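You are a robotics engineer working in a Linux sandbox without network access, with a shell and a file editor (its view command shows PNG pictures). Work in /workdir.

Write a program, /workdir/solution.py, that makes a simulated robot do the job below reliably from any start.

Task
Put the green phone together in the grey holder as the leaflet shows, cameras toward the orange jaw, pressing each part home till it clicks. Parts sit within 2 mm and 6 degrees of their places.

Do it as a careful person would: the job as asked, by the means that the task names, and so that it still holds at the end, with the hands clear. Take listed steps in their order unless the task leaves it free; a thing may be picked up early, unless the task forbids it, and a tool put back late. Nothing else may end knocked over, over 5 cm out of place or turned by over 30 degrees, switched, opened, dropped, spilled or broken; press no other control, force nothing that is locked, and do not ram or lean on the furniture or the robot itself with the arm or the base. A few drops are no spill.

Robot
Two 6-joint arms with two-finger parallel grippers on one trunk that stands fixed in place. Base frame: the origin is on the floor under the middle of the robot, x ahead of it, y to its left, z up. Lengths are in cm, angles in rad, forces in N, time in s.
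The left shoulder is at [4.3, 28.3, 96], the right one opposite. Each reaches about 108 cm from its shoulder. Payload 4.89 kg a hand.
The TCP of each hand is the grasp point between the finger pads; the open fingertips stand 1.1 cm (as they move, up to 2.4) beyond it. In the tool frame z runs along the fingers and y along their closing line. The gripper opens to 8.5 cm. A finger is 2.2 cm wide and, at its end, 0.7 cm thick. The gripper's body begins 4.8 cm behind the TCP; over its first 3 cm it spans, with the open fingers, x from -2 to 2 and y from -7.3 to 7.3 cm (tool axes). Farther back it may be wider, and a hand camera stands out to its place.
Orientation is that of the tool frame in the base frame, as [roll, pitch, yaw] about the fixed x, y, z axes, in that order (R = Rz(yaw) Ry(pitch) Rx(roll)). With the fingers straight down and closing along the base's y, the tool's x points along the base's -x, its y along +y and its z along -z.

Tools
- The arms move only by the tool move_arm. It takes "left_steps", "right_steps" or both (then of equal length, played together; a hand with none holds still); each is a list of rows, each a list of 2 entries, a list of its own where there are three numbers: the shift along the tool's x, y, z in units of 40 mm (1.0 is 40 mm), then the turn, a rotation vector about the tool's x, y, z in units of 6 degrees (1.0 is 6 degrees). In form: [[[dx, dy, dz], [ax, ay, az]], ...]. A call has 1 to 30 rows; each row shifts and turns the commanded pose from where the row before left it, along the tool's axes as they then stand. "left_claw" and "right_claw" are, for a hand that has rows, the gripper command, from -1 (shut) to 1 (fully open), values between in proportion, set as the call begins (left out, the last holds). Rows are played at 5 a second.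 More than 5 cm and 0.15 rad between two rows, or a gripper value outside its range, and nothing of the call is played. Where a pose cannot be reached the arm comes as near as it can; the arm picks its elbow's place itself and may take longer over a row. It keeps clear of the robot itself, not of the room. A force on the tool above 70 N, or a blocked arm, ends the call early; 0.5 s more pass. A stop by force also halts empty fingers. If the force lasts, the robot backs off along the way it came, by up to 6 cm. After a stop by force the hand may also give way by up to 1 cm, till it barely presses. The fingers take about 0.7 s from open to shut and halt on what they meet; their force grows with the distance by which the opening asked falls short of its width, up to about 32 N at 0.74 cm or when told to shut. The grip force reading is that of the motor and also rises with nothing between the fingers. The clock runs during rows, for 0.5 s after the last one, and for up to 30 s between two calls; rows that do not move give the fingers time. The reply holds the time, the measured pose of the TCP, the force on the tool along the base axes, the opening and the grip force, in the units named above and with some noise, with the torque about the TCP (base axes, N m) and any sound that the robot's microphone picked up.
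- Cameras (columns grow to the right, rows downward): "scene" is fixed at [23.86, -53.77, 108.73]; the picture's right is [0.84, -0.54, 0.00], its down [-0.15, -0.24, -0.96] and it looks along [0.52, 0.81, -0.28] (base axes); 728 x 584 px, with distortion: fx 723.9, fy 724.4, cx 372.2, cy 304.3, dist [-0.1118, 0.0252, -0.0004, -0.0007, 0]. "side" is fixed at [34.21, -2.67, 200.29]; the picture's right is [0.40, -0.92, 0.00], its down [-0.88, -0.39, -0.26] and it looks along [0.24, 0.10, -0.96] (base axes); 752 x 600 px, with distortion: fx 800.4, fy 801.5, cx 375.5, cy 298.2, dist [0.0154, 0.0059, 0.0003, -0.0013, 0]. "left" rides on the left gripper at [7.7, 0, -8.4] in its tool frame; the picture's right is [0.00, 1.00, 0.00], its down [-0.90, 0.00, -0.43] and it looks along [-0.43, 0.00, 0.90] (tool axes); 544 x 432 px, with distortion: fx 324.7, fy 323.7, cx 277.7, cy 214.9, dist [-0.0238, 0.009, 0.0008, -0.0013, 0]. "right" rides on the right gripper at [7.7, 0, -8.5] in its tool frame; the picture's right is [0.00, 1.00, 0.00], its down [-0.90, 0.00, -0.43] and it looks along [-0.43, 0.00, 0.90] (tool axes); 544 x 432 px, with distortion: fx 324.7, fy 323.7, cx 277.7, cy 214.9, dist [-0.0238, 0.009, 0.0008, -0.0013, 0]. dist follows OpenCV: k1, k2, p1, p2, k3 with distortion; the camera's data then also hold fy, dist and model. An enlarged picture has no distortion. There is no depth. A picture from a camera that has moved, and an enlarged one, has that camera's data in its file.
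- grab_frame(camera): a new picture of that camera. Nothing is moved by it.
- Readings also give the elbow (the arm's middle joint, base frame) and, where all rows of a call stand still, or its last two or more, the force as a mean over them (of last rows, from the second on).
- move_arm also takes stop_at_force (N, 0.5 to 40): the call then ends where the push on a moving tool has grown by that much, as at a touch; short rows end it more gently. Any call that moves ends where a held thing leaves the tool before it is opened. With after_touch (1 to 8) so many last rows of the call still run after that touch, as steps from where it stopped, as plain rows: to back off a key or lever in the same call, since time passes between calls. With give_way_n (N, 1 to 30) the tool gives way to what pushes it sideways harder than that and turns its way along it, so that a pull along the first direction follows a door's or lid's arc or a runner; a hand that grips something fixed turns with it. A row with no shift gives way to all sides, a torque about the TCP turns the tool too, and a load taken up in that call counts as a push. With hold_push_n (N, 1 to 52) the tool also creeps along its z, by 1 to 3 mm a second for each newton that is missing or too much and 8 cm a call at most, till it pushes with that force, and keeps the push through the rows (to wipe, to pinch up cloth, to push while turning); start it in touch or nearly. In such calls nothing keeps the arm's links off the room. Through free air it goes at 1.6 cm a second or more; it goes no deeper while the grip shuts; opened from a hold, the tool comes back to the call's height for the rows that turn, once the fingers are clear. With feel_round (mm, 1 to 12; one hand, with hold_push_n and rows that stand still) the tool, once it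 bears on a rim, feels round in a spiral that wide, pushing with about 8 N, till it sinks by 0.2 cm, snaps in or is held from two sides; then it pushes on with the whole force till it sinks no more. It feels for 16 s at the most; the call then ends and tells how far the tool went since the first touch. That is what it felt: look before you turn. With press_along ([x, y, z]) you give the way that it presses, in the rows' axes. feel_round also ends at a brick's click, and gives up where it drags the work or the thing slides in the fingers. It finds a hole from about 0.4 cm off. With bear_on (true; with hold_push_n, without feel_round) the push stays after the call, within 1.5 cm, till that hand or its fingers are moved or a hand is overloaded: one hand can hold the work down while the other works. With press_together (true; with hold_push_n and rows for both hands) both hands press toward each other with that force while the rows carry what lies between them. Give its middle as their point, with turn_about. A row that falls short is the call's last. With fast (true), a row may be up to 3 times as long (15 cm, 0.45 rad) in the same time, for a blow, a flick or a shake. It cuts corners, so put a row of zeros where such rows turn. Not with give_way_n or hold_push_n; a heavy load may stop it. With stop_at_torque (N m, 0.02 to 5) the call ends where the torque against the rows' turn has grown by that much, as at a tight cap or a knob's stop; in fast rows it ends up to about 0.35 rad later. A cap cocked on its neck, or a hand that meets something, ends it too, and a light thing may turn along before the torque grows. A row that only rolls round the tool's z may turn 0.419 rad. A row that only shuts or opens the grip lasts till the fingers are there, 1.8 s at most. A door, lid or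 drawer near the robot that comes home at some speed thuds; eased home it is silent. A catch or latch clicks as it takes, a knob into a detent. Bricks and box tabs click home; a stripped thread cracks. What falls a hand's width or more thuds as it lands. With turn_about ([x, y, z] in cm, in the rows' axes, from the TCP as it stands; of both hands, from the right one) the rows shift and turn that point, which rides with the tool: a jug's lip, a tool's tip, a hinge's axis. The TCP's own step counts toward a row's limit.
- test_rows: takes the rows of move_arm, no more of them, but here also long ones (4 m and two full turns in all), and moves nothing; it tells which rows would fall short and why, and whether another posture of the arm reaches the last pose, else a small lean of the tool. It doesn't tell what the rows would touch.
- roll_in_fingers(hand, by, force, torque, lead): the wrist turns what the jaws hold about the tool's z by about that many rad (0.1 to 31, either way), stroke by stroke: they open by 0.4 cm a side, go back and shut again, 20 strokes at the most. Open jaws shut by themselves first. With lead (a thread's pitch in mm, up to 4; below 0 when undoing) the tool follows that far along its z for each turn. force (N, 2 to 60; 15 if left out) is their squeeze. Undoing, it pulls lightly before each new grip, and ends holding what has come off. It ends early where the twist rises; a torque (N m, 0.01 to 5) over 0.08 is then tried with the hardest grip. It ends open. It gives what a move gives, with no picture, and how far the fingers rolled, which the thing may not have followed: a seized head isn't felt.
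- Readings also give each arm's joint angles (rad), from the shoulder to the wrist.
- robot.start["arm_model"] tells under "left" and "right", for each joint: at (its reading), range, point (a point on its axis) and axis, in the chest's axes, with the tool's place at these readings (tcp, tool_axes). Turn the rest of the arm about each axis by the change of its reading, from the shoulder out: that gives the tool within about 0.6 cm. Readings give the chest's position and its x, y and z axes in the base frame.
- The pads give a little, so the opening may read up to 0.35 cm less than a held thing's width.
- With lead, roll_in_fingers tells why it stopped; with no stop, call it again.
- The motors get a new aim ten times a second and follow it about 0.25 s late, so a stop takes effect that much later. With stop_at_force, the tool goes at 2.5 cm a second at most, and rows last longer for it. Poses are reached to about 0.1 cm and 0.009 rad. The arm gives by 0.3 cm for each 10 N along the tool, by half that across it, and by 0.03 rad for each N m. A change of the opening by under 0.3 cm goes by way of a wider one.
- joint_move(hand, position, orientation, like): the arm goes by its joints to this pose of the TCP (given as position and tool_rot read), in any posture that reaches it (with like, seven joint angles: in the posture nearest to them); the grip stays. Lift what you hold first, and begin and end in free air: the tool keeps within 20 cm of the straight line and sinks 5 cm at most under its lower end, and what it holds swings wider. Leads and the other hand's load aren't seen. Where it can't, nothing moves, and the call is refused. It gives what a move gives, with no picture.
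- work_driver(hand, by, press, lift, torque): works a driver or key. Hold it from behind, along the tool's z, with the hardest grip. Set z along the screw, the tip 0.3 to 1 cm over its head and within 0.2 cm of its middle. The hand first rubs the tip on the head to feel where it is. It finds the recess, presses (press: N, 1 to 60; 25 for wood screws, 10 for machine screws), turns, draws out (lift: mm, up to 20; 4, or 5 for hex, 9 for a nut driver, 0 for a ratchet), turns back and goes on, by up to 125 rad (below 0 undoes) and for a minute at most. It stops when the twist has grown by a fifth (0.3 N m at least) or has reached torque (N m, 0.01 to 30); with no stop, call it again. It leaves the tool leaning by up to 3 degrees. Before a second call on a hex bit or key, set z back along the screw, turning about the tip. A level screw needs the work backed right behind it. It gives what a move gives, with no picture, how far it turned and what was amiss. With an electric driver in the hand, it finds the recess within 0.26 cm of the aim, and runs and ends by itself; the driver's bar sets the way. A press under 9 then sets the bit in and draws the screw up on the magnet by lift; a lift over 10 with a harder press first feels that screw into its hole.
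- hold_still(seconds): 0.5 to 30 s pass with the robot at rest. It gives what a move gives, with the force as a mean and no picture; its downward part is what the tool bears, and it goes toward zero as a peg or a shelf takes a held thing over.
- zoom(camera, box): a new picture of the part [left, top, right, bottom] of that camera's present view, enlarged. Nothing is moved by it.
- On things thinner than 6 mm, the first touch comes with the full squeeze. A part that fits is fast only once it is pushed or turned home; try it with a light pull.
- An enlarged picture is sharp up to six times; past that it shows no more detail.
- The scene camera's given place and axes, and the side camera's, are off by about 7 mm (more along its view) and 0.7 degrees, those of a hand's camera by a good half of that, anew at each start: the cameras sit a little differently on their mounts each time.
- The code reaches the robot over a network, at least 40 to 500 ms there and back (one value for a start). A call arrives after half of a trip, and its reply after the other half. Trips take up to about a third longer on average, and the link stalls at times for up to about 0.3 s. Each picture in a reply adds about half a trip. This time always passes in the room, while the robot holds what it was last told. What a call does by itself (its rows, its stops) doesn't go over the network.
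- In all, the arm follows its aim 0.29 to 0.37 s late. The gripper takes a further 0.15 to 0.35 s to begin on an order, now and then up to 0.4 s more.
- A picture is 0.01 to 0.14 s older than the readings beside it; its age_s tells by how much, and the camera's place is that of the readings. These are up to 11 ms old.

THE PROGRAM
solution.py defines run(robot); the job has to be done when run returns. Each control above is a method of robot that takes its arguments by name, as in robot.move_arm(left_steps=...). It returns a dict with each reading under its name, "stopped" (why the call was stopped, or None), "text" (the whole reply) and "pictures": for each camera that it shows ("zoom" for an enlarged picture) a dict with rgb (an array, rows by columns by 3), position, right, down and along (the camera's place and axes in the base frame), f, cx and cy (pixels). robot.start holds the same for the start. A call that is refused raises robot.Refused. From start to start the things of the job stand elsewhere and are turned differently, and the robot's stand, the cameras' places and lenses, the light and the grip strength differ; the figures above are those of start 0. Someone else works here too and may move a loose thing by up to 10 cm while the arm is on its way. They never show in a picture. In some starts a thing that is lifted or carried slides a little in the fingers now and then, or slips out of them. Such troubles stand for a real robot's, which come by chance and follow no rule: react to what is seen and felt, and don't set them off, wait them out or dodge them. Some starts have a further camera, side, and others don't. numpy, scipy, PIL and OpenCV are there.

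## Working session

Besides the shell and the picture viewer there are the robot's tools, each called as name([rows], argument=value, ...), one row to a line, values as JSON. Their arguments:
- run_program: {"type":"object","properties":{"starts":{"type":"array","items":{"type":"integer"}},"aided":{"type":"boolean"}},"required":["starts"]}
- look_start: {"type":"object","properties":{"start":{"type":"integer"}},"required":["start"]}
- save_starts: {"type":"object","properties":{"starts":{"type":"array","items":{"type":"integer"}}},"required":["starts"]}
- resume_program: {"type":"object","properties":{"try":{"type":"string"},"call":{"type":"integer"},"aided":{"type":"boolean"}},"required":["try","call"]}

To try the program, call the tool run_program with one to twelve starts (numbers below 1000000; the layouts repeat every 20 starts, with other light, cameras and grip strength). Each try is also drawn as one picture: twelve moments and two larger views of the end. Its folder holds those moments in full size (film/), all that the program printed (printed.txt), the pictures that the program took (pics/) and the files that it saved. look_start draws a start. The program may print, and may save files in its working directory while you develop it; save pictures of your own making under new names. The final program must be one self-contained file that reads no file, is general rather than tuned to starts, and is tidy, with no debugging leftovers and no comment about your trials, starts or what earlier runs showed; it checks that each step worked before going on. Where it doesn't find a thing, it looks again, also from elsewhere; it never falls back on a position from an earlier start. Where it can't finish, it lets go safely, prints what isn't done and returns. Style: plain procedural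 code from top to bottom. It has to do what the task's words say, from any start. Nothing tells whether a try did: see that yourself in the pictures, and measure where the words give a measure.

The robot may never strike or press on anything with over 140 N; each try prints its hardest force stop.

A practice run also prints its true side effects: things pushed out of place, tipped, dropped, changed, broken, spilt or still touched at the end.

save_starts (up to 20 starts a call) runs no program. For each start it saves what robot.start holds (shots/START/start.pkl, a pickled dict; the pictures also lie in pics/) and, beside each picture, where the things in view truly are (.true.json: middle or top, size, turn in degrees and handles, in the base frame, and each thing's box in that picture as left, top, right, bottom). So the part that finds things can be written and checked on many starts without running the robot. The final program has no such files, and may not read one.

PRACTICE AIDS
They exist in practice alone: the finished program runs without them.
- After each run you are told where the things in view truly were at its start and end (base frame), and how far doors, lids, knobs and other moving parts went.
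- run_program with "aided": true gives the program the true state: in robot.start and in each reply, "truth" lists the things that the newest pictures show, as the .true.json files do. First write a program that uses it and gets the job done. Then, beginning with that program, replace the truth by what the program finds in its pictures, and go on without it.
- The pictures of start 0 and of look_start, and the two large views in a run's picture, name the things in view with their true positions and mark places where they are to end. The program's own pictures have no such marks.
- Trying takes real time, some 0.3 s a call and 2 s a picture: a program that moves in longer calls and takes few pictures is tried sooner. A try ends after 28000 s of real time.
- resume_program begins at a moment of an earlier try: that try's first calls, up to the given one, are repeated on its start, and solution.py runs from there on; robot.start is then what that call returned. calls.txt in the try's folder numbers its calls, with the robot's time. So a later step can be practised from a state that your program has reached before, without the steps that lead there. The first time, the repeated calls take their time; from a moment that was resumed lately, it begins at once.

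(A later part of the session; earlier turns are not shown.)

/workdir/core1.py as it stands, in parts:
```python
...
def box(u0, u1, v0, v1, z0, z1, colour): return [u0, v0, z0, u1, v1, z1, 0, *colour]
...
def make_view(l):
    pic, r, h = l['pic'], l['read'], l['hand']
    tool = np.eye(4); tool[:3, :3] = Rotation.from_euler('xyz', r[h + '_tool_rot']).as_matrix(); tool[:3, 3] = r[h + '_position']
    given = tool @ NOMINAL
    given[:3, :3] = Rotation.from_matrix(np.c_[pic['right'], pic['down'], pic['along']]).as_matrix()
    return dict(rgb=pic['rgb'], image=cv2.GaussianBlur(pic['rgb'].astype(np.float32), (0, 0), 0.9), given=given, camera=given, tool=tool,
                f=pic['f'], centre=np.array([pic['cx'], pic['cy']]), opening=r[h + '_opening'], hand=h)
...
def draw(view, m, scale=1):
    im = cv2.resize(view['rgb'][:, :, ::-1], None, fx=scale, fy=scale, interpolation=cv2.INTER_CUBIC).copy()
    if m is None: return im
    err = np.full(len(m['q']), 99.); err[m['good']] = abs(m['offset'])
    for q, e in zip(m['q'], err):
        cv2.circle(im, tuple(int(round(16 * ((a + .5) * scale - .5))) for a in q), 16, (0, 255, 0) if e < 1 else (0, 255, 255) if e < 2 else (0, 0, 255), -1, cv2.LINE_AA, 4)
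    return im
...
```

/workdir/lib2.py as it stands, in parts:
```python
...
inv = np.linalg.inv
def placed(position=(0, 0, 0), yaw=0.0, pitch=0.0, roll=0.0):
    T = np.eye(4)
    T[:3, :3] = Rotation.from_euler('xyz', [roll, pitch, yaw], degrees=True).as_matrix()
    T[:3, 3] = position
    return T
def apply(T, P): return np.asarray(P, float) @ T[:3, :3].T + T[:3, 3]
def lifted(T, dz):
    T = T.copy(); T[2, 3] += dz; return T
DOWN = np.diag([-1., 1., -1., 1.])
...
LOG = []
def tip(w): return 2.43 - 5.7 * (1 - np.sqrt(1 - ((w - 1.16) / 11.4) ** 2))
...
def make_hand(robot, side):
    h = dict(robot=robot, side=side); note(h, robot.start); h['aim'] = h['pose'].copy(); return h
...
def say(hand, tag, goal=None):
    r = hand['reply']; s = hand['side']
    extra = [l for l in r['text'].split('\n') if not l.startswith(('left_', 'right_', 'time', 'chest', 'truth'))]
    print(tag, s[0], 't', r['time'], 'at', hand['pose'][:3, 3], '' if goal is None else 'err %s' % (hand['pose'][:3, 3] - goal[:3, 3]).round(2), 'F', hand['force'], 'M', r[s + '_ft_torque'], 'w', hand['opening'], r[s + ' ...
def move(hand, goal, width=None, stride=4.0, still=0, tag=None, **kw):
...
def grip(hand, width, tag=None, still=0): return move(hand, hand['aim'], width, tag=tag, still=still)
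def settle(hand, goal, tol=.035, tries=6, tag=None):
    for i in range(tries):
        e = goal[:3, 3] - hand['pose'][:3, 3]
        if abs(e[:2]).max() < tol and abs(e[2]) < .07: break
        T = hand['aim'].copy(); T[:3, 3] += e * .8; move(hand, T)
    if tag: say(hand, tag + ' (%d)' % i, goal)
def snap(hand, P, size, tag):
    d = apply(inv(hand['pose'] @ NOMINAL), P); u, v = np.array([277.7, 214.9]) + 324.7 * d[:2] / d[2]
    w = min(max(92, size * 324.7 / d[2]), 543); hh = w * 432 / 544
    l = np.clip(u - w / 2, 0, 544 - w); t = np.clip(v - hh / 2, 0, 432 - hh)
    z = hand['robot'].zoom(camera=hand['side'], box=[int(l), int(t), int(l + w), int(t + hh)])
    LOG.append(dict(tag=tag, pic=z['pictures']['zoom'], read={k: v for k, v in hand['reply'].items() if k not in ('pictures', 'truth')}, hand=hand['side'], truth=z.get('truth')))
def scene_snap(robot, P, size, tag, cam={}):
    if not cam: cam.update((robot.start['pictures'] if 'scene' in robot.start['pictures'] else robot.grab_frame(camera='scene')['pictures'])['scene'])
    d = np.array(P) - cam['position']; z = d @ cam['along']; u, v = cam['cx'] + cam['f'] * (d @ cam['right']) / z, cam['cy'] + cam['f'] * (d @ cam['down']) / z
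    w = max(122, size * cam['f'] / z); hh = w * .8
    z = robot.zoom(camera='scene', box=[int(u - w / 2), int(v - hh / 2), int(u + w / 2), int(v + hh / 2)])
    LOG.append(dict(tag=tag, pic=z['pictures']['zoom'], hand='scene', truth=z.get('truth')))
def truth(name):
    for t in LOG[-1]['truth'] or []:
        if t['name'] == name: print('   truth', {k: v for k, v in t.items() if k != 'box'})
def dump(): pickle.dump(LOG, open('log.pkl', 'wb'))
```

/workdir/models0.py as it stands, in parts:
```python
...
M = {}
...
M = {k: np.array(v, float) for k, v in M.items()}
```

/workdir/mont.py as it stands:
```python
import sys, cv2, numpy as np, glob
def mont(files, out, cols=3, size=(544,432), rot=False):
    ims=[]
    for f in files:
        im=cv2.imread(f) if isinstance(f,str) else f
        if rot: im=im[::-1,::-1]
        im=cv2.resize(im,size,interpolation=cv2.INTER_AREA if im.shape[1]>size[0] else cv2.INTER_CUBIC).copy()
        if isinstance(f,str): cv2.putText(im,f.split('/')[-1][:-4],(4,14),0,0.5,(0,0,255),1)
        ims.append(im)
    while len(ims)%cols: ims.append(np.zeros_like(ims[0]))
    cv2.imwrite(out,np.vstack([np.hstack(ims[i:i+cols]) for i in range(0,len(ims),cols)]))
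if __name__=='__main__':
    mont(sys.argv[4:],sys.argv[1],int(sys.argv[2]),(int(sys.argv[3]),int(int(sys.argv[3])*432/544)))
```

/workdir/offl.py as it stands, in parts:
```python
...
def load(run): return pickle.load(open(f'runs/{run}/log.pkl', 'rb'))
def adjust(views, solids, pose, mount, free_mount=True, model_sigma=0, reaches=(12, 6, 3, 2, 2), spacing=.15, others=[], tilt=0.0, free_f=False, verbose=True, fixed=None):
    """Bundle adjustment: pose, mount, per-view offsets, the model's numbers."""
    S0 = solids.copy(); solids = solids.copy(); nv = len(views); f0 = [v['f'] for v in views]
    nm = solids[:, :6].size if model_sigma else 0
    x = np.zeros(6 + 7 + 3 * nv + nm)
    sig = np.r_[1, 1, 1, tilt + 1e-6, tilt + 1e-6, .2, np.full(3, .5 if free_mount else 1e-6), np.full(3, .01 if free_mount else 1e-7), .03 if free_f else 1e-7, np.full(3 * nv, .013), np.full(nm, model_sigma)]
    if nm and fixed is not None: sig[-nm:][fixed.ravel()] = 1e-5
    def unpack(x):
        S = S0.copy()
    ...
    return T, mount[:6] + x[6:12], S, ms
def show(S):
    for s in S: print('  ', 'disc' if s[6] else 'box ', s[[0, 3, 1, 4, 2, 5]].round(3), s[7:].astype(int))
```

```bash
cd /workdir && sed -i "s/'chest', 'truth'))\]/'chest', 'truth', 'left joints', 'right joints'))]/" lib2.py; cut -c1-260 runs/008_start1/printed.txt | sed 's/left joints allow.*//' | head -42; ls runs/008_start1/pics; python mont.py my/m1.png 3 520 runs/008_start1/pics/0*_zoom.png
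```

```text
down l t 5.2 at [68.04 12.07 76.86] err [-0.04  0.04 -0.13] F [-1.1  0.1  0.6] M [-0.03, -0.03, 0.03] w 7.06 0.0  
settled (5) l t 10.5 at [68.12 12.05 76.95] err [ 0.04  0.02 -0.04] F [ 1.1 -0.6 -1.1] M [-0.03, 0.0, -0.02] w 7.06 0.0  
shut l t 12.4 at [68.05 12.05 77.07] err [-0.02  0.01  0.04] F [-0.13  0.09  0.12] M [0.0, -0.01, -0.02] w 5.79 43.9  
shut l t 13.7 at [68.05 12.05 77.07] err [-0.02  0.01  0.04] F [ 0.14 -0.06  0.16] M [0.01, -0.02, 0.03] w 5.79 43.6  
up l t 15.1 at [68.11 12.07 80.05] err [0.03 0.04 0.06] F [-0.4   0.02 -0.58] M [-0.02, -0.01, -0.01] w 5.79 43.7  
   truth {'name': 'bare phone frame', 'centre': [68.1, 12.0, 78.5], 'size': [5.8, 13.0, 0.6], 'yaw': -90.0, 'tilt': 1, 'foot_top_z': [78.2, 78.9]}
above (1) l t 18.8 at [70.02 -0.02 78.22] err [ 0.02 -0.01 -0.07] F [ 0.2  0.4 -1.2] M [0.0, 0.0, 0.02] w 5.79 43.6  
step l t 20.3 at [70.02 -0.02 78.18] err [ 0.05  0.09 -0.04] F [-0.05  0.26 -0.52] M [0.01, 0.01, -0.01] w 5.79 44.0  
step l t 21.6 at [70.02 -0.07 78.06] err [ 0.05  0.04 -0.06] F [-0.18  0.64 -0.48] M [0.03, 0.03, -0.02] w 5.79 43.2  
step l t 22.9 at [70.   -0.06 77.99] err [ 0.03  0.05 -0.03] F [-0.12  0.96  0.41] M [-0.02, -0.06, 0.01] w 5.79 43.4  
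step l t 24.1 at [70.   -0.05 77.95] err [0.03 0.06 0.03] F [0.03 1.38 1.86] M [-0.02, 0.02, 0.06] w 5.79 43.2  
step l t 25.4 at [70.   -0.05 77.95] err [0.03 0.06 0.13] F [0.27 0.73 1.76] M [-0.03, 0.0, 0.03] w 5.79 43.8  
step l t 26.7 at [70.01 -0.04 77.91] err [0.04 0.07 0.19] F [-0.06  2.99  4.4 ] M [-0.02, -0.01, 0.06] w 5.79 43.2  
step l t 28.0 at [70.02 -0.04 77.89] err [0.05 0.07 0.27] F [-1.13  1.3   6.26] M [-0.02, 0.01, 0.04] w 5.79 43.2  
step l t 29.3 at [69.96  0.01 77.83] err [-0.01  0.12  0.31] F [-3.44  2.85  7.46] M [-0.4, 0.27, 0.13] w 5.79 43.3  
step l t 30.6 at [69.96 -0.   77.82] err [-0.01  0.11  0.4 ] F [-3.2   2.79  7.42] M [-0.6, 0.16, 0.11] w 5.79 44.1  
step l t 31.8 at [69.96 -0.   77.82] err [-0.01  0.11  0.5 ] F [-2.98  2.21 10.96] M [-0.41, 0.15, 0.12] w 5.79 43.4  
step l t 33.1 at [69.96 -0.   77.81] err [-0.01  0.11  0.59] F [-2.92  1.8  10.55] M [-0.6, 0.18, 0.14] w 5.79 43.3  
step l t 34.4 at [69.96 -0.01 77.8 ] err [-0.01  0.1   0.68] F [-3.25  2.28 12.32] M [0.02, 0.1, 0.06] w 5.79 43.2  
step l t 35.7 at [69.96 -0.01 77.78] err [-0.01  0.1   0.76] F [-3.87  2.27 14.79] M [0.5, -0.07, -0.09] w 5.79 43.8  
step l t 37.0 at [69.96 -0.01 77.78] err [-0.01  0.1   0.86] F [-7.01  6.65 19.32] M [0.12, 0.03, -0.01] w 5.79 43.8  
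   truth {'name': 'bare phone frame', 'centre': [70.0, 0.0, 76.3], 'size': [5.8, 13.0, 0.6], 'yaw': -90.0, 'tilt': 0, 'foot_top_z': [76.0, 76.6]}
back l t 38.3 at [69.96 -0.01 77.78] err [-0.01  0.1   0.76] F [-4.02  2.47 14.99] M [0.11, 0.07, -0.02] w 5.79 43.8  
back l t 39.6 at [69.96 -0.01 77.78] err [-0.01  0.1   0.66] F [-3.94  2.31 14.78] M [0.07, 0.06, -0.03] w 5.79 43.5  
back l t 40.9 at [69.96 -0.01 77.78] err [-0.01  0.1   0.56] F [-2.46  2.01 11.25] M [0.11, 0.03, 0.0] w 5.79 43.7  
back l t 42.2 at [69.96 -0.01 77.78] err [-0.01  0.1   0.46] F [-2.32  1.75 10.7 ] M [0.12, 0.07, -0.01] w 5.79 43.5  
back l t 43.5 at [69.96 -0.01 77.78] err [-0.01  0.1   0.36] F [-2.11  1.77  8.68] M [0.07, 0.04, -0.01] w 5.79 43.4  
back l t 44.8 at [69.96 -0.01 77.78] err [-0.01  0.1   0.26] F [-1.37  0.66  6.77] M [0.09, -0.03, 0.01] w 5.79 43.3  
back l t 46.0 at [69.96 -0.01 77.78] err [-0.01  0.1   0.16] F [-0.52  3.06  5.13] M [0.05, 0.0, -0.03] w 5.79 43.9  
back l t 47.3 at [69.96 -0.01 77.78] err [-0.01  0.1   0.06] F [0.62 2.51 1.31] M [0.0, -0.03, -0.03] w 5.79 43.8  
back l t 48.6 at [69.96 -0.01 77.78] err [-0.01  0.1  -0.04] F [0.4  2.77 0.98] M [0.07, -0.04, -0.02] w 5.79 44.0  
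back l t 49.9 at [69.96 -0.01 77.78] err [-0.01  0.1  -0.14] F [ 1.31  2.25 -1.19] M [0.02, -0.04, -0.01] w 5.79 43.7  
back l t 51.2 at [69.96 -0.01 77.78] err [-0.01  0.1  -0.24] F [ 1.61  2.15 -3.24] M [0.0, -0.1, -0.01] w 5.79 43.4  
time: 51.2
left_position: [69.96, -0.01, 77.78]
left_tool_rot: [3.138, 0.004, 3.141]
left_wrist_force: [2.3, 2.6, -4.0]
left_mean force: [1.61, 2.15, -3.24]
left_ft_torque: [0.0, -0.1, -0.01]
left_opening: 5.79
left_grasp_force: 43.4
left_joint angles: [0.407, 0.871, 0.0, 1.278, 2.15, 1.576, 0.407]
000_left.json
000_left.png
000_right.json
000_right.png
000_scene.json
000_scene.png
000_side.json
000_side.png
014_zoom.json
014_zoom.png
016_zoom.json
016_zoom.png
021_zoom.json
021_zoom.png
022_zoom.json
022_zoom.png
040_zoom.json
040_zoom.png
059_zoom.json
059_zoom.png
```

View /workdir/my/m1.png

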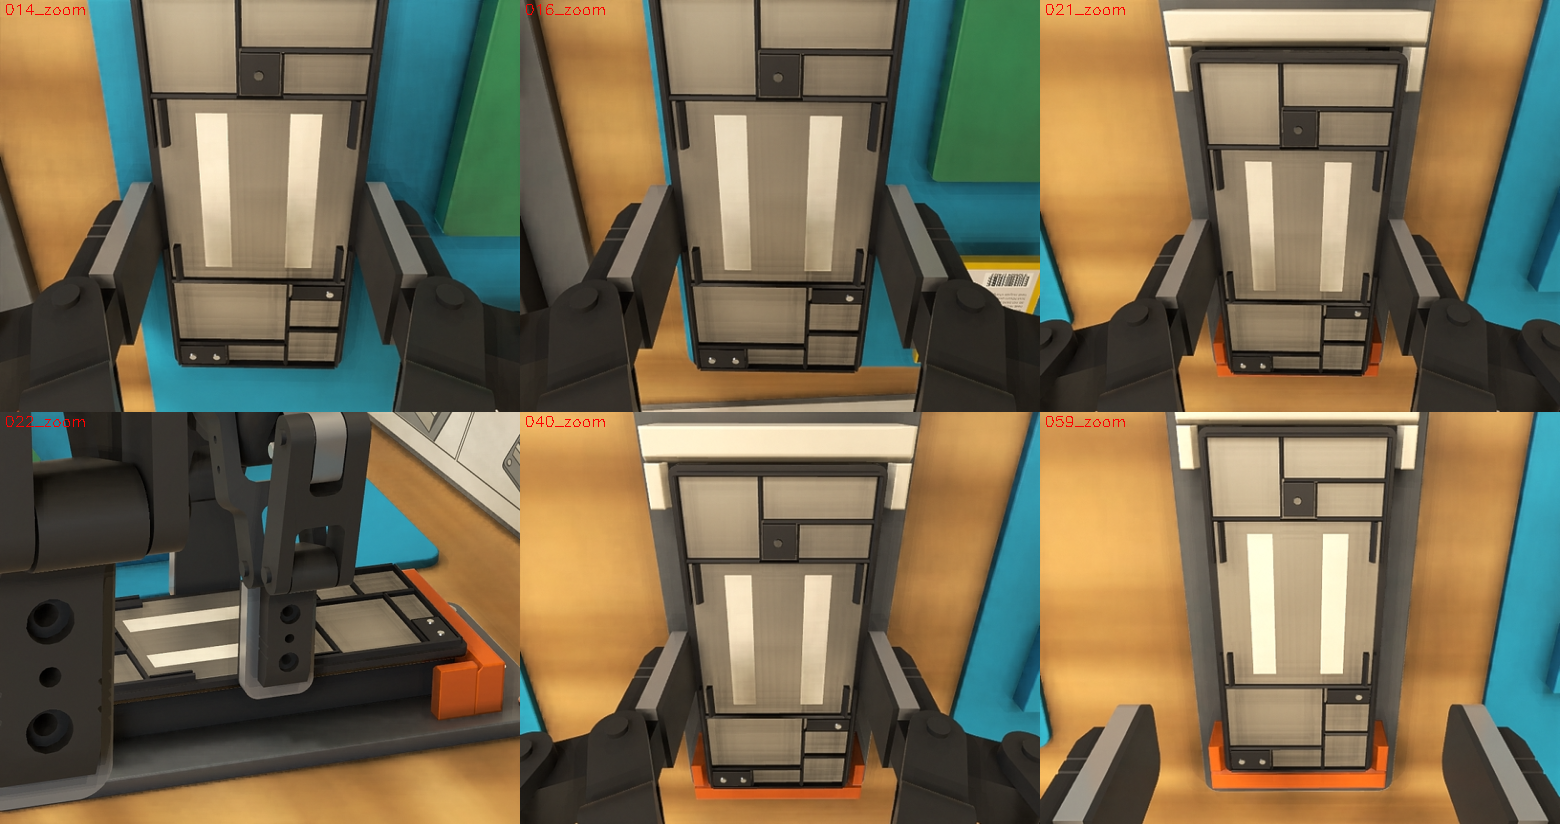

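```bash
cd /workdir && cut -c1-220 runs/008_start1/calls.txt | sed -n 15,45p; python -c "
from offl import *
from models0 import M
L=load('008_start1'); mL,mR,S=pickle.load(open('my/cal1.pkl','rb'))
for l in L:
    if l['hand']!='left': continue
    v=make_view(l); tool=v['tool']
    T0=placed([70,0,76]) if l['tag']=='done' else tool@np.diag([-1.,1,-1,1])@placed([0,0,-1.79])
    T,m,_,ms=adjust([v],S,T0,mL,free_mount=False,tilt=.03,verbose=False,reaches=(8,4,2,2))
    print(l['tag'],T[:3,3],Rotation.from_matrix(T[:3,:3]).as_euler('xyz',degrees=True),'in tool',(inv(tool@np.diag([-1.,1,-1,1]))@T)[:3,3], np.median(abs(ms[0]['offset'])), len(ms[0]['offset']))
print(L[-1]['read'].keys())
"
```

```text
15 16.9 s move_arm
16 18.0 s move_arm
17 18.8 s move_arm
18 18.9 s zoom
19 19.0 s zoom
20 20.3 s move_arm
21 21.6 s move_arm
22 22.9 s move_arm
23 24.1 s move_arm
24 25.4 s move_arm
25 26.7 s move_arm
26 28.0 s move_arm
27 29.3 s move_arm
28 30.6 s move_arm
29 31.8 s move_arm
30 33.1 s move_arm
31 34.4 s move_arm
32 35.7 s move_arm
33 37.0 s move_arm
34 37.0 s zoom
35 38.3 s move_arm
36 39.6 s move_arm
37 40.9 s move_arm
38 42.2 s move_arm
39 43.5 s move_arm
40 44.8 s move_arm
41 46.0 s move_arm
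42 47.3 s move_arm
43 48.6 s move_arm
44 49.9 s move_arm
45 51.2 s move_arm
held on post [68.067 12.053 75.286] [ 0.863 -0.094  0.358] in tool [ 0.013  0.004 -1.784] 0.1145949582297911 1014
held [68.128 12.077 78.261] [ 0.854 -0.098  0.377] in tool [ 0.015  0.008 -1.789] 0.11309459150362333 1014
above holder [70.022 -0.012 76.432] [ 0.98  -0.034 -0.127] in tool [-0.002  0.005 -1.788] 0.12950234403751562 1129
in holder [69.976  0.002 76.05 ] [ 0.007 -0.066  0.003] in tool [ 0.009  0.006 -1.73 ] 0.13120971489013325 1128
done [69.988 -0.013 76.03 ] [-0.042 -0.055  0.043] in tool [-0.054 -0.121 -7.82 ] 0.12734341099002427 1187
dict_keys(['stopped', 'text', 'time', 'left_position', 'left_tool_rot', 'left_wrist_force', 'left_mean force', 'left_ft_torque', 'left_opening', 'left_grasp_force', 'left_joint angles', 'left_elbow', 'right_position', 'right_tool_rot', 'right_wrist_force', 'right_mean force', 'right_ft_torque', 'right_opening', 'right_grasp_force', 'right_joint angles', 'right_elbow', "left joints allow a turn about the tool's z of", 'chest position', 'chest axes'])
```

```bash
cd /workdir && cat > gen_models.py <<'EOF'
import pickle, numpy as np
from models0 import M
P=pickle.load(open('my/parts_fit.pkl','rb')); mL,mR,S=pickle.load(open('my/cal1.pkl','rb'))
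P['frame']=S; P['holder']=M['holder']
print('MODEL = {' + ',\n'.join('%r: np.array(%s)'%(k,np.round(v,3).tolist()) for k,v in P.items()) + '}')
print('MOUNT = dict(left=np.array(%s), right=np.array(%s))'%(np.round(mL,5).tolist(),np.round(mR,5).tolist()))
EOF
python gen_models.py > m_lit.py
python - <<'EOF'
import re
c=open('/workdir/core1.py').read(); o=open('/workdir/offl.py').read()
a=o[o.index('def adjust'):o.index('def show')]
extra='''
def fingers(view):
    w = view['opening'] / 2; t = tip(view['opening']); S = []
    for s in (1, -1):
        y = lambda a, b: sorted((s * a, s * b))
        S += [box(-1.15, 1.15, *y(w - .03, w + .75), t - 3.8, t + .03, (-1, -1, -1)), box(-.9, .9, *y(w + .5, w + 1.5), t - 6, t - .4, (-1, -1, -1)), box(-2, 2, *y(w + .1, w + 4), t - 9, t - 3.6, (-1, -1, -1))]
    return np.array(S), view['tool']
def measure(hand, name, guess, size, tag, tilt=.02, others=[], reaches=(14, 7, 3, 2, 2)):
    snap(hand, apply(guess, [0, 0, .3]), size, tag); v = make_view(LOG[-1])
    T, m, _, ms = adjust([v], MODEL[name], guess, MOUNT[hand['side']], free_mount=False, tilt=tilt, verbose=False, reaches=reaches, others=[fingers(v)] + others, spacing=size / 70)
    LOG[-1]['fit'] = T; LOG[-1]['name'] = name
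    cv2.imwrite('fit%02d.png' % len(LOG), draw(v, ms[0]))
    print(tag, name, T[:3, 3], Rotation.from_matrix(T[:3, :3]).as_euler('xyz', degrees=True).round(2), 'tool', (inv(hand['pose'] @ DOWN) @ T)[:3, 3], 'n', (abs(ms[0]['offset']) < 1).sum(), ms[0]['seen'])
    return T
'''
open('/workdir/vis2.py','w').write(c+a+extra)
EOF
python - <<'EOF'
s=open('/workdir/lib2.py').read()
s=s.replace("""    extra = [l for l in r['text'].split('\\n') if not l.startswith(('left_', 'right_', 'time', 'chest', 'truth', 'left joints', 'right joints'))]""",
"""    extra = [l for l in r['text'].split('\\n') if not l.startswith(tuple(a + b for a in ('left', 'right') for b in ('_position', '_tool_rot', '_wrist_force', '_mean force', '_ft_torque', '_opening', '_grasp_force', '_joint angles', '_elbow', ' joints allow')) + ('time:', 'chest position', 'chest axes'))]""")
open('/workdir/lib2.py','w').write(s)
EOF
cat > exp6.py <<'EOF'
def run(robot):
    L, R = make_hand(robot, 'left'), make_hand(robot, 'right')
    F = placed([69.988, -.013, 76.03], .04)
    scene_snap(robot, apply(F, [4, 0, .4]), 7, 'frame top'); scene_snap(robot, apply(F, [-4, 0, .4]), 7, 'frame bottom')
    name = 'main board'; B = placed([62.936, -13.817, 75.25], -2.2)
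    move(R, lifted(B, 4) @ DOWN, 5, still=2)
    B = measure(R, name, B, 5, 'before', tilt=0)
    B[2, 3] = 75.2
    G = placed([0, 0, tip(3.44) + .17]) @ DOWN
    move(R, B @ G, still=1); settle(R, B @ G, tag='settled')
    grip(R, 0, 'shut'); grip(R, 0, 'shut', still=2)
    T = measure(R, name, B, 5, 'held on post'); scene_snap(robot, B[:3, 3], 5, 'grip')
    move(R, lifted(R['aim'], 2.5), still=2, tag='up')
    T = measure(R, name, R['pose'] @ inv(G), 5, 'held'); G = inv(T) @ R['pose']
    P = F @ placed([3.818, -.878, .3])
    move(R, lifted(P @ G, 1.5), still=1); move(R, lifted(P @ G, .4), still=1); settle(R, lifted(P @ G, .4), tag='above')
    T = measure(R, name, R['pose'] @ inv(G), 7, 'above'); print(inv(P) @ T); scene_snap(robot, P[:3, 3], 6, 'above')
    for i in range(12):
        move(R, lifted(R['aim'], -.1), still=2, tag='step')
        if R['force'][2] > 14: break
    T = measure(R, name, R['pose'] @ inv(G), 7, 'in'); print((inv(P) @ T)[:3, 3]); scene_snap(robot, P[:3, 3], 6, 'in'); truth(name)
    move(R, lifted(R['aim'], .4), still=2, tag='back')
    grip(R, 4.2, 'open'); move(R, lifted(R['aim'], 2), still=2, tag='up')
    T = measure(R, name, P, 7, 'left'); print((inv(P) @ T)[:3, 3]); truth(name)
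    grip(R, 0); G = placed([0, 0, tip(0) + .3]) @ DOWN
    move(R, lifted(P @ G, .3), still=1)
    for i in range(14):
        move(R, lifted(R['aim'], -.1), still=2, tag='press')
        if R['force'][2] > 25: break
    move(R, lifted(P @ G, 2), 5, still=2, tag='up')
    T = measure(R, name, P, 7, 'pressed'); print((inv(P) @ T)[:3, 3]); truth(name)
    dump()
EOF
cat vis2.py lib2.py m_lit.py exp6.py > solution.py; python -c "import solution"
```

```text
(no output)
```

resume_program(try="008_start1", call=52, aided=true)

```text
start 1: the program ran to its end; ended at 124 s after 61 calls; force stops 0; side effects: none; picture: runs/009_start1/film.png
truly, at the start (base frame, cm): bare phone frame middle [68.1, 12.0, 75.5], turned -90.0 degrees; main board middle [62.9, -13.8, 75.4], turned -92.0 degrees; main camera middle [73.9, -13.4, 75.5], turned -92.0 degrees; earpiece middle [68.3, -23.8, 75.4], turned -92.0 degrees; wide camera middle [68.5, -18.4, 75.5], turned -92.0 degrees; usb board middle [73.5, -24.0, 75.4], turned -92.0 degrees; vibration motor middle [73.7, -18.6, 75.4], turned -92.0 degrees; loudspeaker middle [68.7, -13.2, 75.5], turned -92.0 degrees; slim battery middle [75.4, 20.5, 75.4], turned -90.0 degrees; board cover middle [62.6, -21.8, 75.3], turned -92.0 degrees; port cover middle [57.6, -18.0, 75.3], turned -92.0 degrees; green back shell middle [62.4, 20.4, 75.0], turned -90.0 degrees; small parts mat middle [65.9, -18.3, 74.6], turned -92.0 degrees; large parts mat middle [68.1, 16.2, 74.6], turned -90.0 degrees; red tape gun middle [72.4, 40.4, 76.9], turned 10.0 degrees; green phone leaflet middle [90.8, 4.2, 88.5], turned -86.0 degrees
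truly, at the end (base frame, cm): bare phone frame middle [70.0, 0.0, 76.3], turned -90.0 degrees; main board middle [62.9, -13.3, 75.4], turned -92.0 degrees; main camera middle [73.9, -13.4, 75.5], turned -92.0 degrees; earpiece middle [68.3, -23.8, 75.4], turned -92.0 degrees; wide camera middle [68.5, -18.4, 75.5], turned -92.0 degrees; usb board middle [73.5, -24.0, 75.4], turned -92.0 degrees; vibration motor middle [73.7, -18.6, 75.4], turned -92.0 degrees; loudspeaker middle [68.7, -13.2, 75.5], turned -92.0 degrees; slim battery middle [75.4, 20.5, 75.4], turned -90.0 degrees; board cover middle [62.6, -21.8, 75.3], turned -92.0 degrees; port cover middle [57.6, -18.0, 75.3], turned -92.0 degrees; green back shell middle [62.4, 20.4, 75.0], turned -90.0 degrees; green phone leaflet middle [90.8, 4.2, 88.5], turned -86.0 degrees; large parts mat middle [68.1, 16.2, 74.6], turned -90.0 degrees; small parts mat middle [65.9, -18.3, 74.6], turned -92.0 degrees; brown return carton right bottom flap middle [61.3, 60.0, 74.4], turned to -0.0 degrees (shut 90.0, open 0.0)
truly, parts that move: brown return carton right bottom flap turns from 90 (shut) to 0 (open) degrees: -0 at the start, -0 to -0 on the way, -0 at the end; brown return carton back bottom flap turns from 90 (shut) to 0 (open) degrees: 0 at the start, 0 to 0 on the way, 0 at the end
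0.46] F [-0.01  0.36  0.27] M [0.03, 0.02, 0.04] w 4.18 0.0  
up r t 101.3 at [73.96 -0.91 80.31] err [-0.05  0.03  0.05] F [-0.09 -0.14  0.5 ] M [0.03, -0.01, 0.05] w 4.18 0.1  
left main board [73.66  -0.91  76.524] [-0.05 -0.93 -0.01] tool [-0.304 -0.038 -3.786] n 119 302
[-0.146 -0.022  0.194]
   truth {'name': 'main board', 'centre': [62.9, -13.3, 75.4], 'size': [3.4, 2.6, 0.3], 'yaw': -92.0, 'tilt': 0, 'foot_top_z': [75.2, 75.5]}
press r t 105.3 at [73.76 -0.85 79.32] err [-0.05  0.04  0.09] F [ 0.04  0.13 -0.04] M [0.01, -0.01, 0.0] w 0.01 35.6  
press r t 106.6 at [73.74 -0.86 79.22] err [-0.07  0.03  0.09] F [-0.11  0.44 -0.17] M [0.0, 0.02, 0.01] w 0.01 35.2  
press r t 107.9 at [73.74 -0.85 79.13] err [-0.07  0.04  0.1 ] F [ 0.12 -0.01 -0.2 ] M [-0.02, 0.0, 0.0] w 0.01 35.4  
press r t 109.2 at [73.74 -0.85 79.01] err [-0.07  0.04  0.08] F [ 0.06 -0.09  0.13] M [0.0, -0.02, -0.01] w 0.01 35.2  
press r t 110.5 at [73.73 -0.84 78.89] err [-0.08  0.05  0.06] F [ 0.04  0.15 -0.29] M [-0.01, 0.01, 0.0] w 0.01 35.7  
press r t 111.8 at [73.74 -0.86 78.83] err [-0.07  0.03  0.1 ] F [0.13 0.08 0.17] M [-0.01, -0.02, -0.04] w 0.01 35.3  
press r t 113.0 at [73.75 -0.84 78.74] err [-0.06  0.05  0.11] F [ 0.17 -0.2   0.79] M [-0.02, -0.02, 0.0] w 0.01 33.8  
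press r t 114.3 at [73.74 -0.84 78.73] err [-0.07  0.05  0.2 ] F [-0.78 -0.47  3.94] M [-0.01, 0.02, 0.0] w 0.01 34.2  
press r t 115.6 at [73.75 -0.84 78.73] err [-0.06  0.05  0.3 ] F [-0.95 -0.25  4.12] M [0.0, 0.03, 0.03] w 0.01 33.4  
press r t 116.9 at [73.75 -0.83 78.73] err [-0.06  0.06  0.4 ] F [-1.58 -0.82  6.03] M [0.0, 0.05, 0.01] w 0.01 34.2  
press r t 118.2 at [73.75 -0.83 78.72] err [-0.06  0.06  0.49] F [-2.25 -1.21  9.77] M [-0.07, 0.06, 0.03] w 0.01 34.0  
press r t 119.5 at [73.75 -0.83 78.72] err [-0.06  0.06  0.59] F [-2.66 -1.42  9.75] M [-0.03, 0.03, 0.01] w 0.01 33.3  
press r t 120.7 at [73.75 -0.83 78.71] err [-0.06  0.06  0.68] F [-2.92 -1.99 12.05] M [-0.04, 0.1, -0.01] w 0.01 34.0  
press r t 122.0 at [73.75 -0.83 78.71] err [-0.06  0.06  0.78] F [-3.74 -1.91 13.91] M [-0.04, 0.08, 0.04] w 0.01 34.1  
up r t 123.9 at [73.86 -0.86 81.16] err [0.05 0.03 0.13] F [-0.25 -0.21  0.15] M [0.02, -0.01, 0.02] w 4.95 0.0  
pressed main board [73.772 -0.912 76.415] [-0.56  3.09 -0.4 ] tool [-0.108 -0.059 -4.744] n 130 302
[-0.035 -0.024  0.085]
   truth {'name': 'main board', 'centre': [62.9, -13.3, 75.4], 'size': [3.4, 2.6, 0.3], 'yaw': -92.0, 'tilt': 0, 'foot_top_z': [75.2, 75.5]}
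```

```bash
cd /workdir && cut -c1-200 runs/009_start1/printed.txt | head -16; python mont.py my/m1.png 3 520 $(ls runs/009_start1/pics/*_zoom.png | head -6)
```

```text
before main board [ 62.923 -13.816  75.273] [-0.   -0.   -2.21] tool [ 0.088  0.194 -3.747] n 318 420
settled (5) r t 70.5 at [ 62.95 -13.83  77.66] err [ 0.03 -0.01 -0.02] F [-0.4  0.3  0.1] M [-0.01, 0.03, -0.02] w 5.06 0.1  
shut r t 72.8 at [ 62.95 -13.82  77.88] err [-0.05 -0.2   0.04] F [-0.13 -0.68  4.62] M [-0.02, 0.01, -0.02] w 0.0 33.5  
shut r t 74.1 at [ 62.95 -13.81  77.88] err [-0.05 -0.19  0.04] F [ 0.39 -0.27  6.01] M [-0.01, -0.02, 0.0] w 0.0 34.3  
held on post main board [ 62.866 -13.877  75.324] [-0.06  0.04 -2.24] tool [-0.082 -0.079 -2.555] n 52 150
up r t 75.4 at [ 62.87 -13.78  79.32] err [-0.13 -0.16 -1.02] F [-0.44 -0.91  0.02] M [-0.04, -0.01, 0.0] w 0.0 31.2 stopped in row 3 (right hand): the held thing left the tool; the commanded pose is 
held main board [ 62.742 -13.749  77.078] [ 0.05  0.14 -2.19] tool [-0.125  0.018 -2.242] n 51 140
above (4) r t 82.1 at [73.94 -0.91 79.03] err [0.01 0.   0.06] F [ 0.3  0.9 -0.1] M [0.01, 0.01, 0.02] w 0.0 31.5  
above main board [73.698 -0.867 76.956] [ 0.06 -0.02  0.01] tool [-0.246  0.023 -2.074] n 62 112
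[[ 1.     0.001 -0.    -0.109]
 [-0.001  1.    -0.001  0.022]
 [ 0.     0.001  1.     0.626]
 [ 0.     0.     0.     1.   ]]
step r t 83.6 at [73.97 -0.89 78.93] err [-0.04  0.05  0.07] F [-0.11 -0.08  0.13] M [0.02, -0.04, 0.04] w 0.0 31.1  
step r t 84.9 at [73.96 -0.91 78.81] err [-0.05  0.03  0.05] F [0.23 0.28 0.13] M [0.0, 0.0, -0.01] w 0.0 31.1  
step r t 86.2 at [73.94 -0.9  78.72] err [-0.07  0.04  0.06] F [0.08 0.16 0.47] M [-0.02, 0.01, -0.03] w 0.0 34.0  
```

View /workdir/my/m1.png

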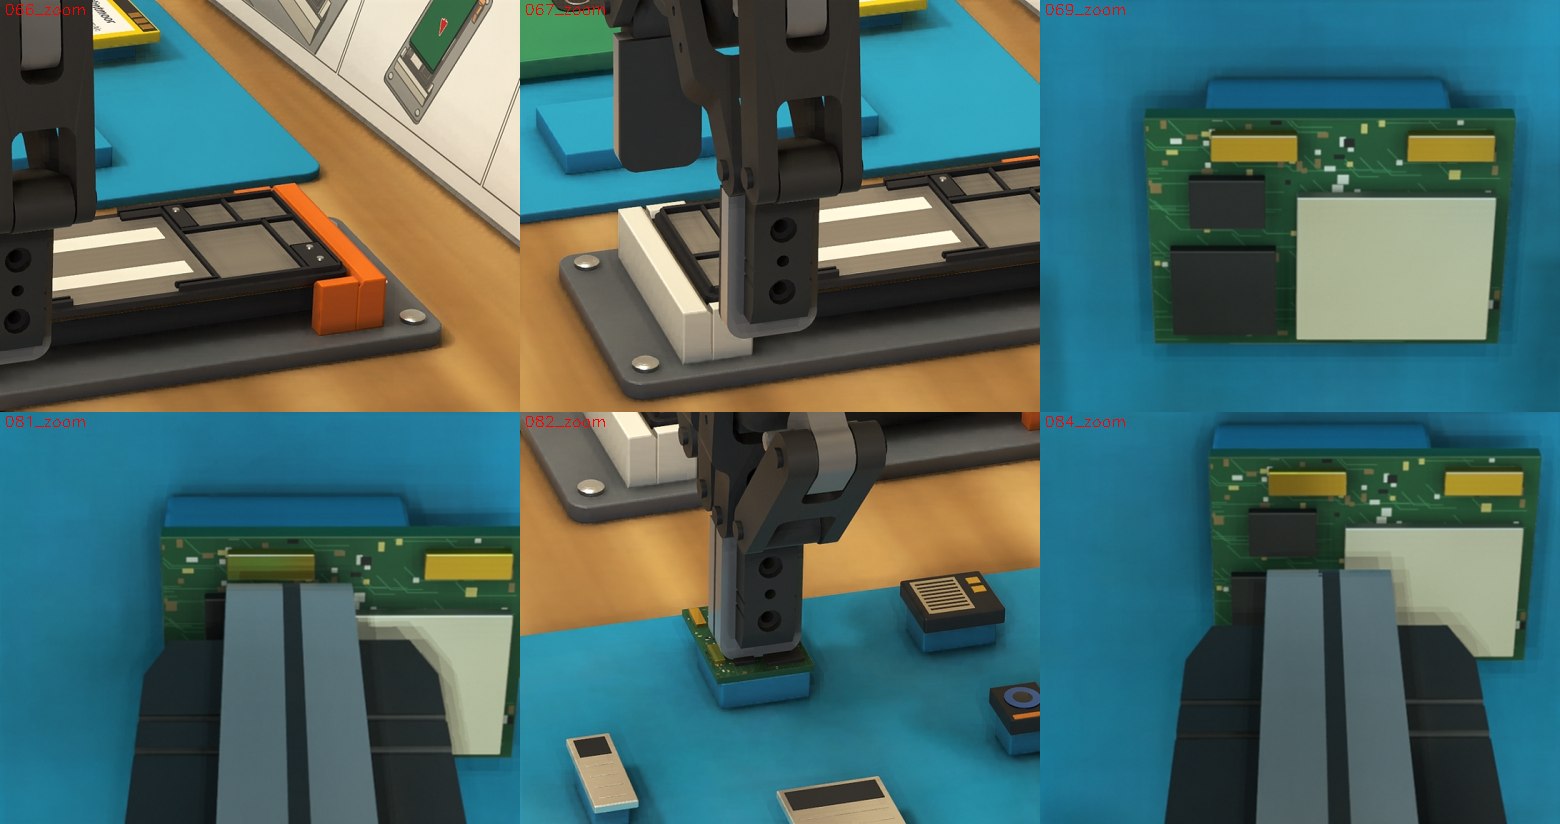

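```bash
cd /workdir && sed -i 's/tip(3.44) + .17/tip(3.44) + .02/; s/    scene_snap(robot, apply(F, \[4, 0, .4\]).*//' exp6.py && cat vis2.py lib2.py m_lit.py exp6.py > solution.py; python -c "import solution"
```

```text
(no output)
```

resume_program(try="008_start1", call=52, aided=true)

```text
start 1: the program ran to its end; ended at 122 s after 56 calls; force stops 0; side effects: none; picture: runs/010_start1/film.png
truly, at the start (base frame, cm): bare phone frame middle [68.1, 12.0, 75.5], turned -90.0 degrees; main board middle [62.9, -13.8, 75.4], turned -92.0 degrees; main camera middle [73.9, -13.4, 75.5], turned -92.0 degrees; earpiece middle [68.3, -23.8, 75.4], turned -92.0 degrees; wide camera middle [68.5, -18.4, 75.5], turned -92.0 degrees; usb board middle [73.5, -24.0, 75.4], turned -92.0 degrees; vibration motor middle [73.7, -18.6, 75.4], turned -92.0 degrees; loudspeaker middle [68.7, -13.2, 75.5], turned -92.0 degrees; slim battery middle [75.4, 20.5, 75.4], turned -90.0 degrees; board cover middle [62.6, -21.8, 75.3], turned -92.0 degrees; port cover middle [57.6, -18.0, 75.3], turned -92.0 degrees; green back shell middle [62.4, 20.4, 75.0], turned -90.0 degrees; small parts mat middle [65.9, -18.3, 74.6], turned -92.0 degrees; large parts mat middle [68.1, 16.2, 74.6], turned -90.0 degrees; red tape gun middle [72.4, 40.4, 76.9], turned 10.0 degrees; green phone leaflet middle [90.8, 4.2, 88.5], turned -86.0 degrees
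truly, at the end (base frame, cm): bare phone frame middle [70.0, 0.0, 76.3], turned -90.0 degrees; main board middle [63.1, -12.7, 75.4], turned -96.0 degrees; main camera middle [74.0, -13.4, 75.5], turned -92.0 degrees; earpiece middle [68.3, -23.8, 75.4], turned -92.0 degrees; wide camera middle [68.6, -18.4, 75.5], turned -92.0 degrees; usb board middle [73.5, -24.0, 75.4], turned -92.0 degrees; vibration motor middle [73.7, -18.6, 75.4], turned -92.0 degrees; loudspeaker middle [68.8, -13.2, 75.5], turned -92.0 degrees; slim battery middle [75.4, 20.5, 75.4], turned -90.0 degrees; board cover middle [62.6, -21.8, 75.3], turned -92.0 degrees; port cover middle [57.6, -18.0, 75.3], turned -92.0 degrees; green back shell middle [62.4, 20.4, 75.0], turned -90.0 degrees; green phone leaflet middle [90.8, 4.2, 88.5], turned -86.0 degrees; large parts mat middle [68.1, 16.2, 74.6], turned -90.0 degrees; small parts mat middle [66.0, -18.3, 74.6], turned -92.0 degrees; brown return carton right bottom flap middle [61.3, 60.0, 74.4], turned to -0.0 degrees (shut 90.0, open 0.0)
truly, parts that move: brown return carton right bottom flap turns from 90 (shut) to 0 (open) degrees: -0 at the start, -0 to -0 on the way, -0 at the end
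at [73.79 -0.85 78.76] err [-0.03  0.02  0.43] F [-0.11  0.04  0.83] M [0.04, 0.02, -0.01] w 4.19 0.0  
up r t 98.7 at [73.88 -0.96 80.36] err [ 0.06 -0.09  0.03] F [-0.21 -0.1  -0.04] M [0.0, 0.0, 0.02] w 4.19 0.1  
left main board [73.74  -0.941 76.492] [0.5  3.54 0.31] tool [-0.138  0.026 -3.868] n 134 302
[-0.067 -0.053  0.162]
   truth {'name': 'main board', 'centre': [63.1, -12.7, 75.4], 'size': [3.4, 2.6, 0.3], 'yaw': -96.0, 'tilt': 0, 'foot_top_z': [75.2, 75.5]}
press r t 102.9 at [73.9  -0.95 79.33] err [ 0.09 -0.06  0.1 ] F [-0.1   0.21 -0.04] M [0.0, 0.0, 0.01] w 0.0 36.2  
press r t 104.2 at [73.8  -0.91 79.23] err [-0.01 -0.02  0.1 ] F [ 0.05 -0.23  0.06] M [-0.01, 0.02, 0.01] w 0.0 34.7  
press r t 105.4 at [73.79 -0.92 79.11] err [-0.02 -0.03  0.08] F [-0.23 -0.31 -0.19] M [0.02, 0.02, 0.03] w 0.0 35.7  
press r t 106.7 at [73.83 -0.82 79.02] err [0.02 0.07 0.09] F [ 0.04  0.15 -0.03] M [0.01, -0.01, 0.0] w 0.0 35.6  
press r t 108.0 at [73.82 -0.83 78.91] err [0.01 0.06 0.08] F [-0.11  0.44 -0.16] M [0.0, 0.02, 0.01] w 0.0 35.2  
press r t 109.3 at [73.79 -0.92 78.83] err [-0.02 -0.03  0.1 ] F [ 0.12 -0.01 -0.21] M [-0.02, 0.0, 0.0] w 0.0 35.4  
press r t 110.6 at [73.78 -0.92 78.74] err [-0.03 -0.03  0.11] F [-0.11 -0.17  0.28] M [-0.01, 0.01, -0.02] w 0.0 34.1  
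press r t 111.9 at [73.81 -0.86 78.73] err [0.   0.03 0.2 ] F [-0.36 -1.3   2.32] M [-0.02, 0.01, -0.01] w 0.0 33.8  
press r t 113.2 at [73.81 -0.86 78.72] err [0.   0.03 0.29] F [-0.62 -1.37  4.07] M [-0.02, 0.04, -0.01] w 0.0 33.8  
press r t 114.5 at [73.81 -0.86 78.72] err [0.   0.03 0.39] F [-0.83 -1.48  6.64] M [-0.05, 0.02, 0.01] w 0.0 33.8  
press r t 115.7 at [73.81 -0.85 78.71] err [0.   0.04 0.48] F [-1.7  -1.4   8.28] M [-0.03, 0.05, 0.03] w 0.0 34.0  
press r t 117.0 at [73.81 -0.85 78.71] err [0.   0.04 0.58] F [-2.27 -2.39 10.09] M [-0.05, 0.09, 0.03] w 0.0 34.1  
press r t 118.3 at [73.81 -0.85 78.7 ] err [0.   0.04 0.67] F [-3.05 -2.42 12.35] M [-0.06, 0.07, 0.0] w 0.0 34.1  
press r t 119.6 at [73.81 -0.85 78.7 ] err [0.   0.04 0.77] F [-0.75 -2.8  13.94] M [-0.11, 0.05, 0.04] w 0.0 34.0  
up r t 121.5 at [73.76 -0.93 81.01] err [-0.05 -0.04 -0.02] F [-0.38 -0.21  0.26] M [0.01, 0.02, 0.0] w 4.99 0.0  
pressed main board [73.759 -0.917 76.502] [-0.03  2.05 -0.04] tool [-0.01   0.006 -4.508] n 122 299
[-0.047 -0.029  0.172]
   truth {'name': 'main board', 'centre': [63.1, -12.7, 75.4], 'size': [3.4, 2.6, 0.3], 'yaw': -96.0, 'tilt': 0, 'foot_top_z': [75.2, 75.5]}
```

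```bash
cd /workdir && cut -c1-230 runs/010_start1/printed.txt | head -60; python mont.py my/m1.png 3 520 $(ls runs/010_start1/pics/*_zoom.png | head -12)
```

```text
before main board [ 62.932 -13.822  75.286] [-0.   -0.   -2.18] tool [ 0.094  0.188 -3.714] n 318 420
settled (3) r t 67.4 at [ 62.94 -13.82  77.59] err [0.01 0.   0.06] F [-0.4 -0.3 -0.4] M [0.02, 0.0, 0.01] w 5.06 0.1  
shut r t 69.8 at [ 63.   -13.84  77.89] err [-0.06 -0.16  0.09] F [-1.23 -0.94  6.28] M [-0.04, -0.02, -0.03] w 0.0 33.5  
shut r t 71.0 at [ 63.01 -13.83  77.89] err [-0.05 -0.15  0.09] F [-1.12 -0.45  7.24] M [-0.03, 0.01, 0.02] w 0.0 34.1  
held on post main board [ 62.93  -13.799  75.3  ] [-0.19  0.1   0.09] tool [-0.081  0.019 -2.59 ] n 28 156
up r t 72.5 at [ 62.98 -13.95  79.2 ] err [-0.08 -0.27 -1.1 ] F [-1.15 -0.45  0.21] M [0.0, -0.01, -0.05] w 0.0 31.4 stopped in row 3 (right hand): the held thing left the tool; the commanded pose is now the measured one stopped i
held main board [ 62.959 -13.958  76.857] [ 0.1   0.23 -5.87] tool [-0.011 -0.013 -2.343] n 15 141
above (5) r t 80.3 at [73.79 -0.85 79.07] err [-0.03  0.02 -0.  ] F [-0.3  0.1 -0.4] M [0.01, -0.02, -0.02] w 0.0 31.3  
above main board [73.819 -0.907 76.498] [-0.04 -0.56  0.07] tool [ 0.025 -0.058 -2.572] n 85 108
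[[ 1.    -0.    -0.01   0.012]
 [ 0.     1.     0.001 -0.019]
 [ 0.01  -0.001  1.     0.168]
 [ 0.     0.     0.     1.   ]]
step r t 81.9 at [73.77 -0.85 78.94] err [-0.05  0.02  0.11] F [-0.3   0.44 -0.02] M [-0.01, 0.01, 0.02] w 0.0 32.3  
step r t 83.2 at [73.78 -0.84 78.85] err [-0.04  0.03  0.12] F [ 0.01 -0.21  0.33] M [0.02, 0.0, 0.03] w 0.0 31.5  
step r t 84.5 at [73.87 -0.88 78.75] err [ 0.05 -0.01  0.12] F [ 0.17 -0.33  0.3 ] M [0.0, 0.02, 0.02] w 0.0 31.4  
step r t 85.8 at [73.79 -0.86 78.73] err [-0.03  0.01  0.2 ] F [ 1.31 -0.44  2.06] M [-0.02, 0.0, -0.01] w 0.0 34.0  
step r t 87.0 at [73.79 -0.85 78.72] err [-0.03  0.02  0.29] F [ 0.38 -0.57  4.72] M [-0.04, 0.01, -0.03] w 0.0 34.0  
step r t 88.3 at [73.79 -0.85 78.72] err [-0.03  0.02  0.39] F [ 0.23 -0.67  4.7 ] M [-0.01, -0.02, -0.03] w 0.0 34.0  
step r t 89.6 at [73.79 -0.85 78.71] err [-0.03  0.02  0.48] F [-0.61 -1.56  8.19] M [-0.01, 0.07, 0.0] w 0.0 33.5  
step r t 90.9 at [73.79 -0.85 78.71] err [-0.03  0.02  0.58] F [-1.26 -1.51 10.36] M [-0.08, 0.04, 0.04] w 0.0 34.0  
step r t 92.2 at [73.79 -0.84 78.7 ] err [-0.03  0.03  0.67] F [-3.45 -4.09 12.43] M [-0.13, 0.04, 0.01] w 0.0 33.8  
step r t 93.5 at [73.8  -0.84 78.7 ] err [-0.02  0.03  0.77] F [-3.81 -4.56 14.71] M [-0.14, 0.09, 0.08] w 0.0 33.3  
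in main board [73.808 -0.902 76.48 ] [-0.04 -0.35  0.1 ] tool [ 0.004 -0.055 -2.22 ] n 74 89
[ 0.001 -0.014  0.15 ]
   truth {'name': 'main board', 'centre': [63.1, -12.7, 75.4], 'size': [3.4, 2.6, 0.3], 'yaw': -96.0, 'tilt': 0, 'foot_top_z': [75.2, 75.5]}
back r t 95.1 at [73.8  -0.83 78.71] err [-0.02  0.04  0.38] F [-2.19 -4.01  9.12] M [-0.11, 0.08, 0.01] w 0.0 33.7  
open r t 97.4 at [73.79 -0.85 78.76] err [-0.03  0.02  0.43] F [-0.11  0.04  0.83] M [0.04, 0.02, -0.01] w 4.19 0.0  
up r t 98.7 at [73.88 -0.96 80.36] err [ 0.06 -0.09  0.03] F [-0.21 -0.1  -0.04] M [0.0, 0.0, 0.02] w 4.19 0.1  
left main board [73.74  -0.941 76.492] [0.5  3.54 0.31] tool [-0.138  0.026 -3.868] n 134 302
[-0.067 -0.053  0.162]
   truth {'name': 'main board', 'centre': [63.1, -12.7, 75.4], 'size': [3.4, 2.6, 0.3], 'yaw': -96.0, 'tilt': 0, 'foot_top_z': [75.2, 75.5]}
press r t 102.9 at [73.9  -0.95 79.33] err [ 0.09 -0.06  0.1 ] F [-0.1   0.21 -0.04] M [0.0, 0.0, 0.01] w 0.0 36.2  
press r t 104.2 at [73.8  -0.91 79.23] err [-0.01 -0.02  0.1 ] F [ 0.05 -0.23  0.06] M [-0.01, 0.02, 0.01] w 0.0 34.7  
press r t 105.4 at [73.79 -0.92 79.11] err [-0.02 -0.03  0.08] F [-0.23 -0.31 -0.19] M [0.02, 0.02, 0.03] w 0.0 35.7  
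press r t 106.7 at [73.83 -0.82 79.02] err [0.02 0.07 0.09] F [ 0.04  0.15 -0.03] M [0.01, -0.01, 0.0] w 0.0 35.6  
press r t 108.0 at [73.82 -0.83 78.91] err [0.01 0.06 0.08] F [-0.11  0.44 -0.16] M [0.0, 0.02, 0.01] w 0.0 35.2  
press r t 109.3 at [73.79 -0.92 78.83] err [-0.02 -0.03  0.1 ] F [ 0.12 -0.01 -0.21] M [-0.02, 0.0, 0.0] w 0.0 35.4  
press r t 110.6 at [73.78 -0.92 78.74] err [-0.03 -0.03  0.11] F [-0.11 -0.17  0.28] M [-0.01, 0.01, -0.02] w 0.0 34.1  
press r t 111.9 at [73.81 -0.86 78.73] err [0.   0.03 0.2 ] F [-0.36 -1.3   2.32] M [-0.02, 0.01, -0.01] w 0.0 33.8  
press r t 113.2 at [73.81 -0.86 78.72] err [0.   0.03 0.29] F [-0.62 -1.37  4.07] M [-0.02, 0.04, -0.01] w 0.0 33.8  
press r t 114.5 at [73.81 -0.86 78.72] err [0.   0.03 0.39] F [-0.83 -1.48  6.64] M [-0.05, 0.02, 0.01] w 0.0 33.8  
press r t 115.7 at [73.81 -0.85 78.71] err [0.   0.04 0.48] F [-1.7  -1.4   8.28] M [-0.03, 0.05, 0.03] w 0.0 34.0  
press r t 117.0 at [73.81 -0.85 78.71] err [0.   0.04 0.58] F [-2.27 -2.39 10.09] M [-0.05, 0.09, 0.03] w 0.0 34.1  
press r t 118.3 at [73.81 -0.85 78.7 ] err [0.   0.04 0.67] F [-3.05 -2.42 12.35] M [-0.06, 0.07, 0.0] w 0.0 34.1  
press r t 119.6 at [73.81 -0.85 78.7 ] err [0.   0.04 0.77] F [-0.75 -2.8  13.94] M [-0.11, 0.05, 0.04] w 0.0 34.0  
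up r t 121.5 at [73.76 -0.93 81.01] err [-0.05 -0.04 -0.02] F [-0.38 -0.21  0.26] M [0.01, 0.02, 0.0] w 4.99 0.0  
pressed main board [73.759 -0.917 76.502] [-0.03  2.05 -0.04] tool [-0.01   0.006 -4.508] n 122 299
[-0.047 -0.029  0.172]
   truth {'name': 'main board', 'centre': [63.1, -12.7, 75.4], 'size': [3.4, 2.6, 0.3], 'yaw': -96.0, 'tilt': 0, 'foot_top_z': [75.2, 75.5]}
```

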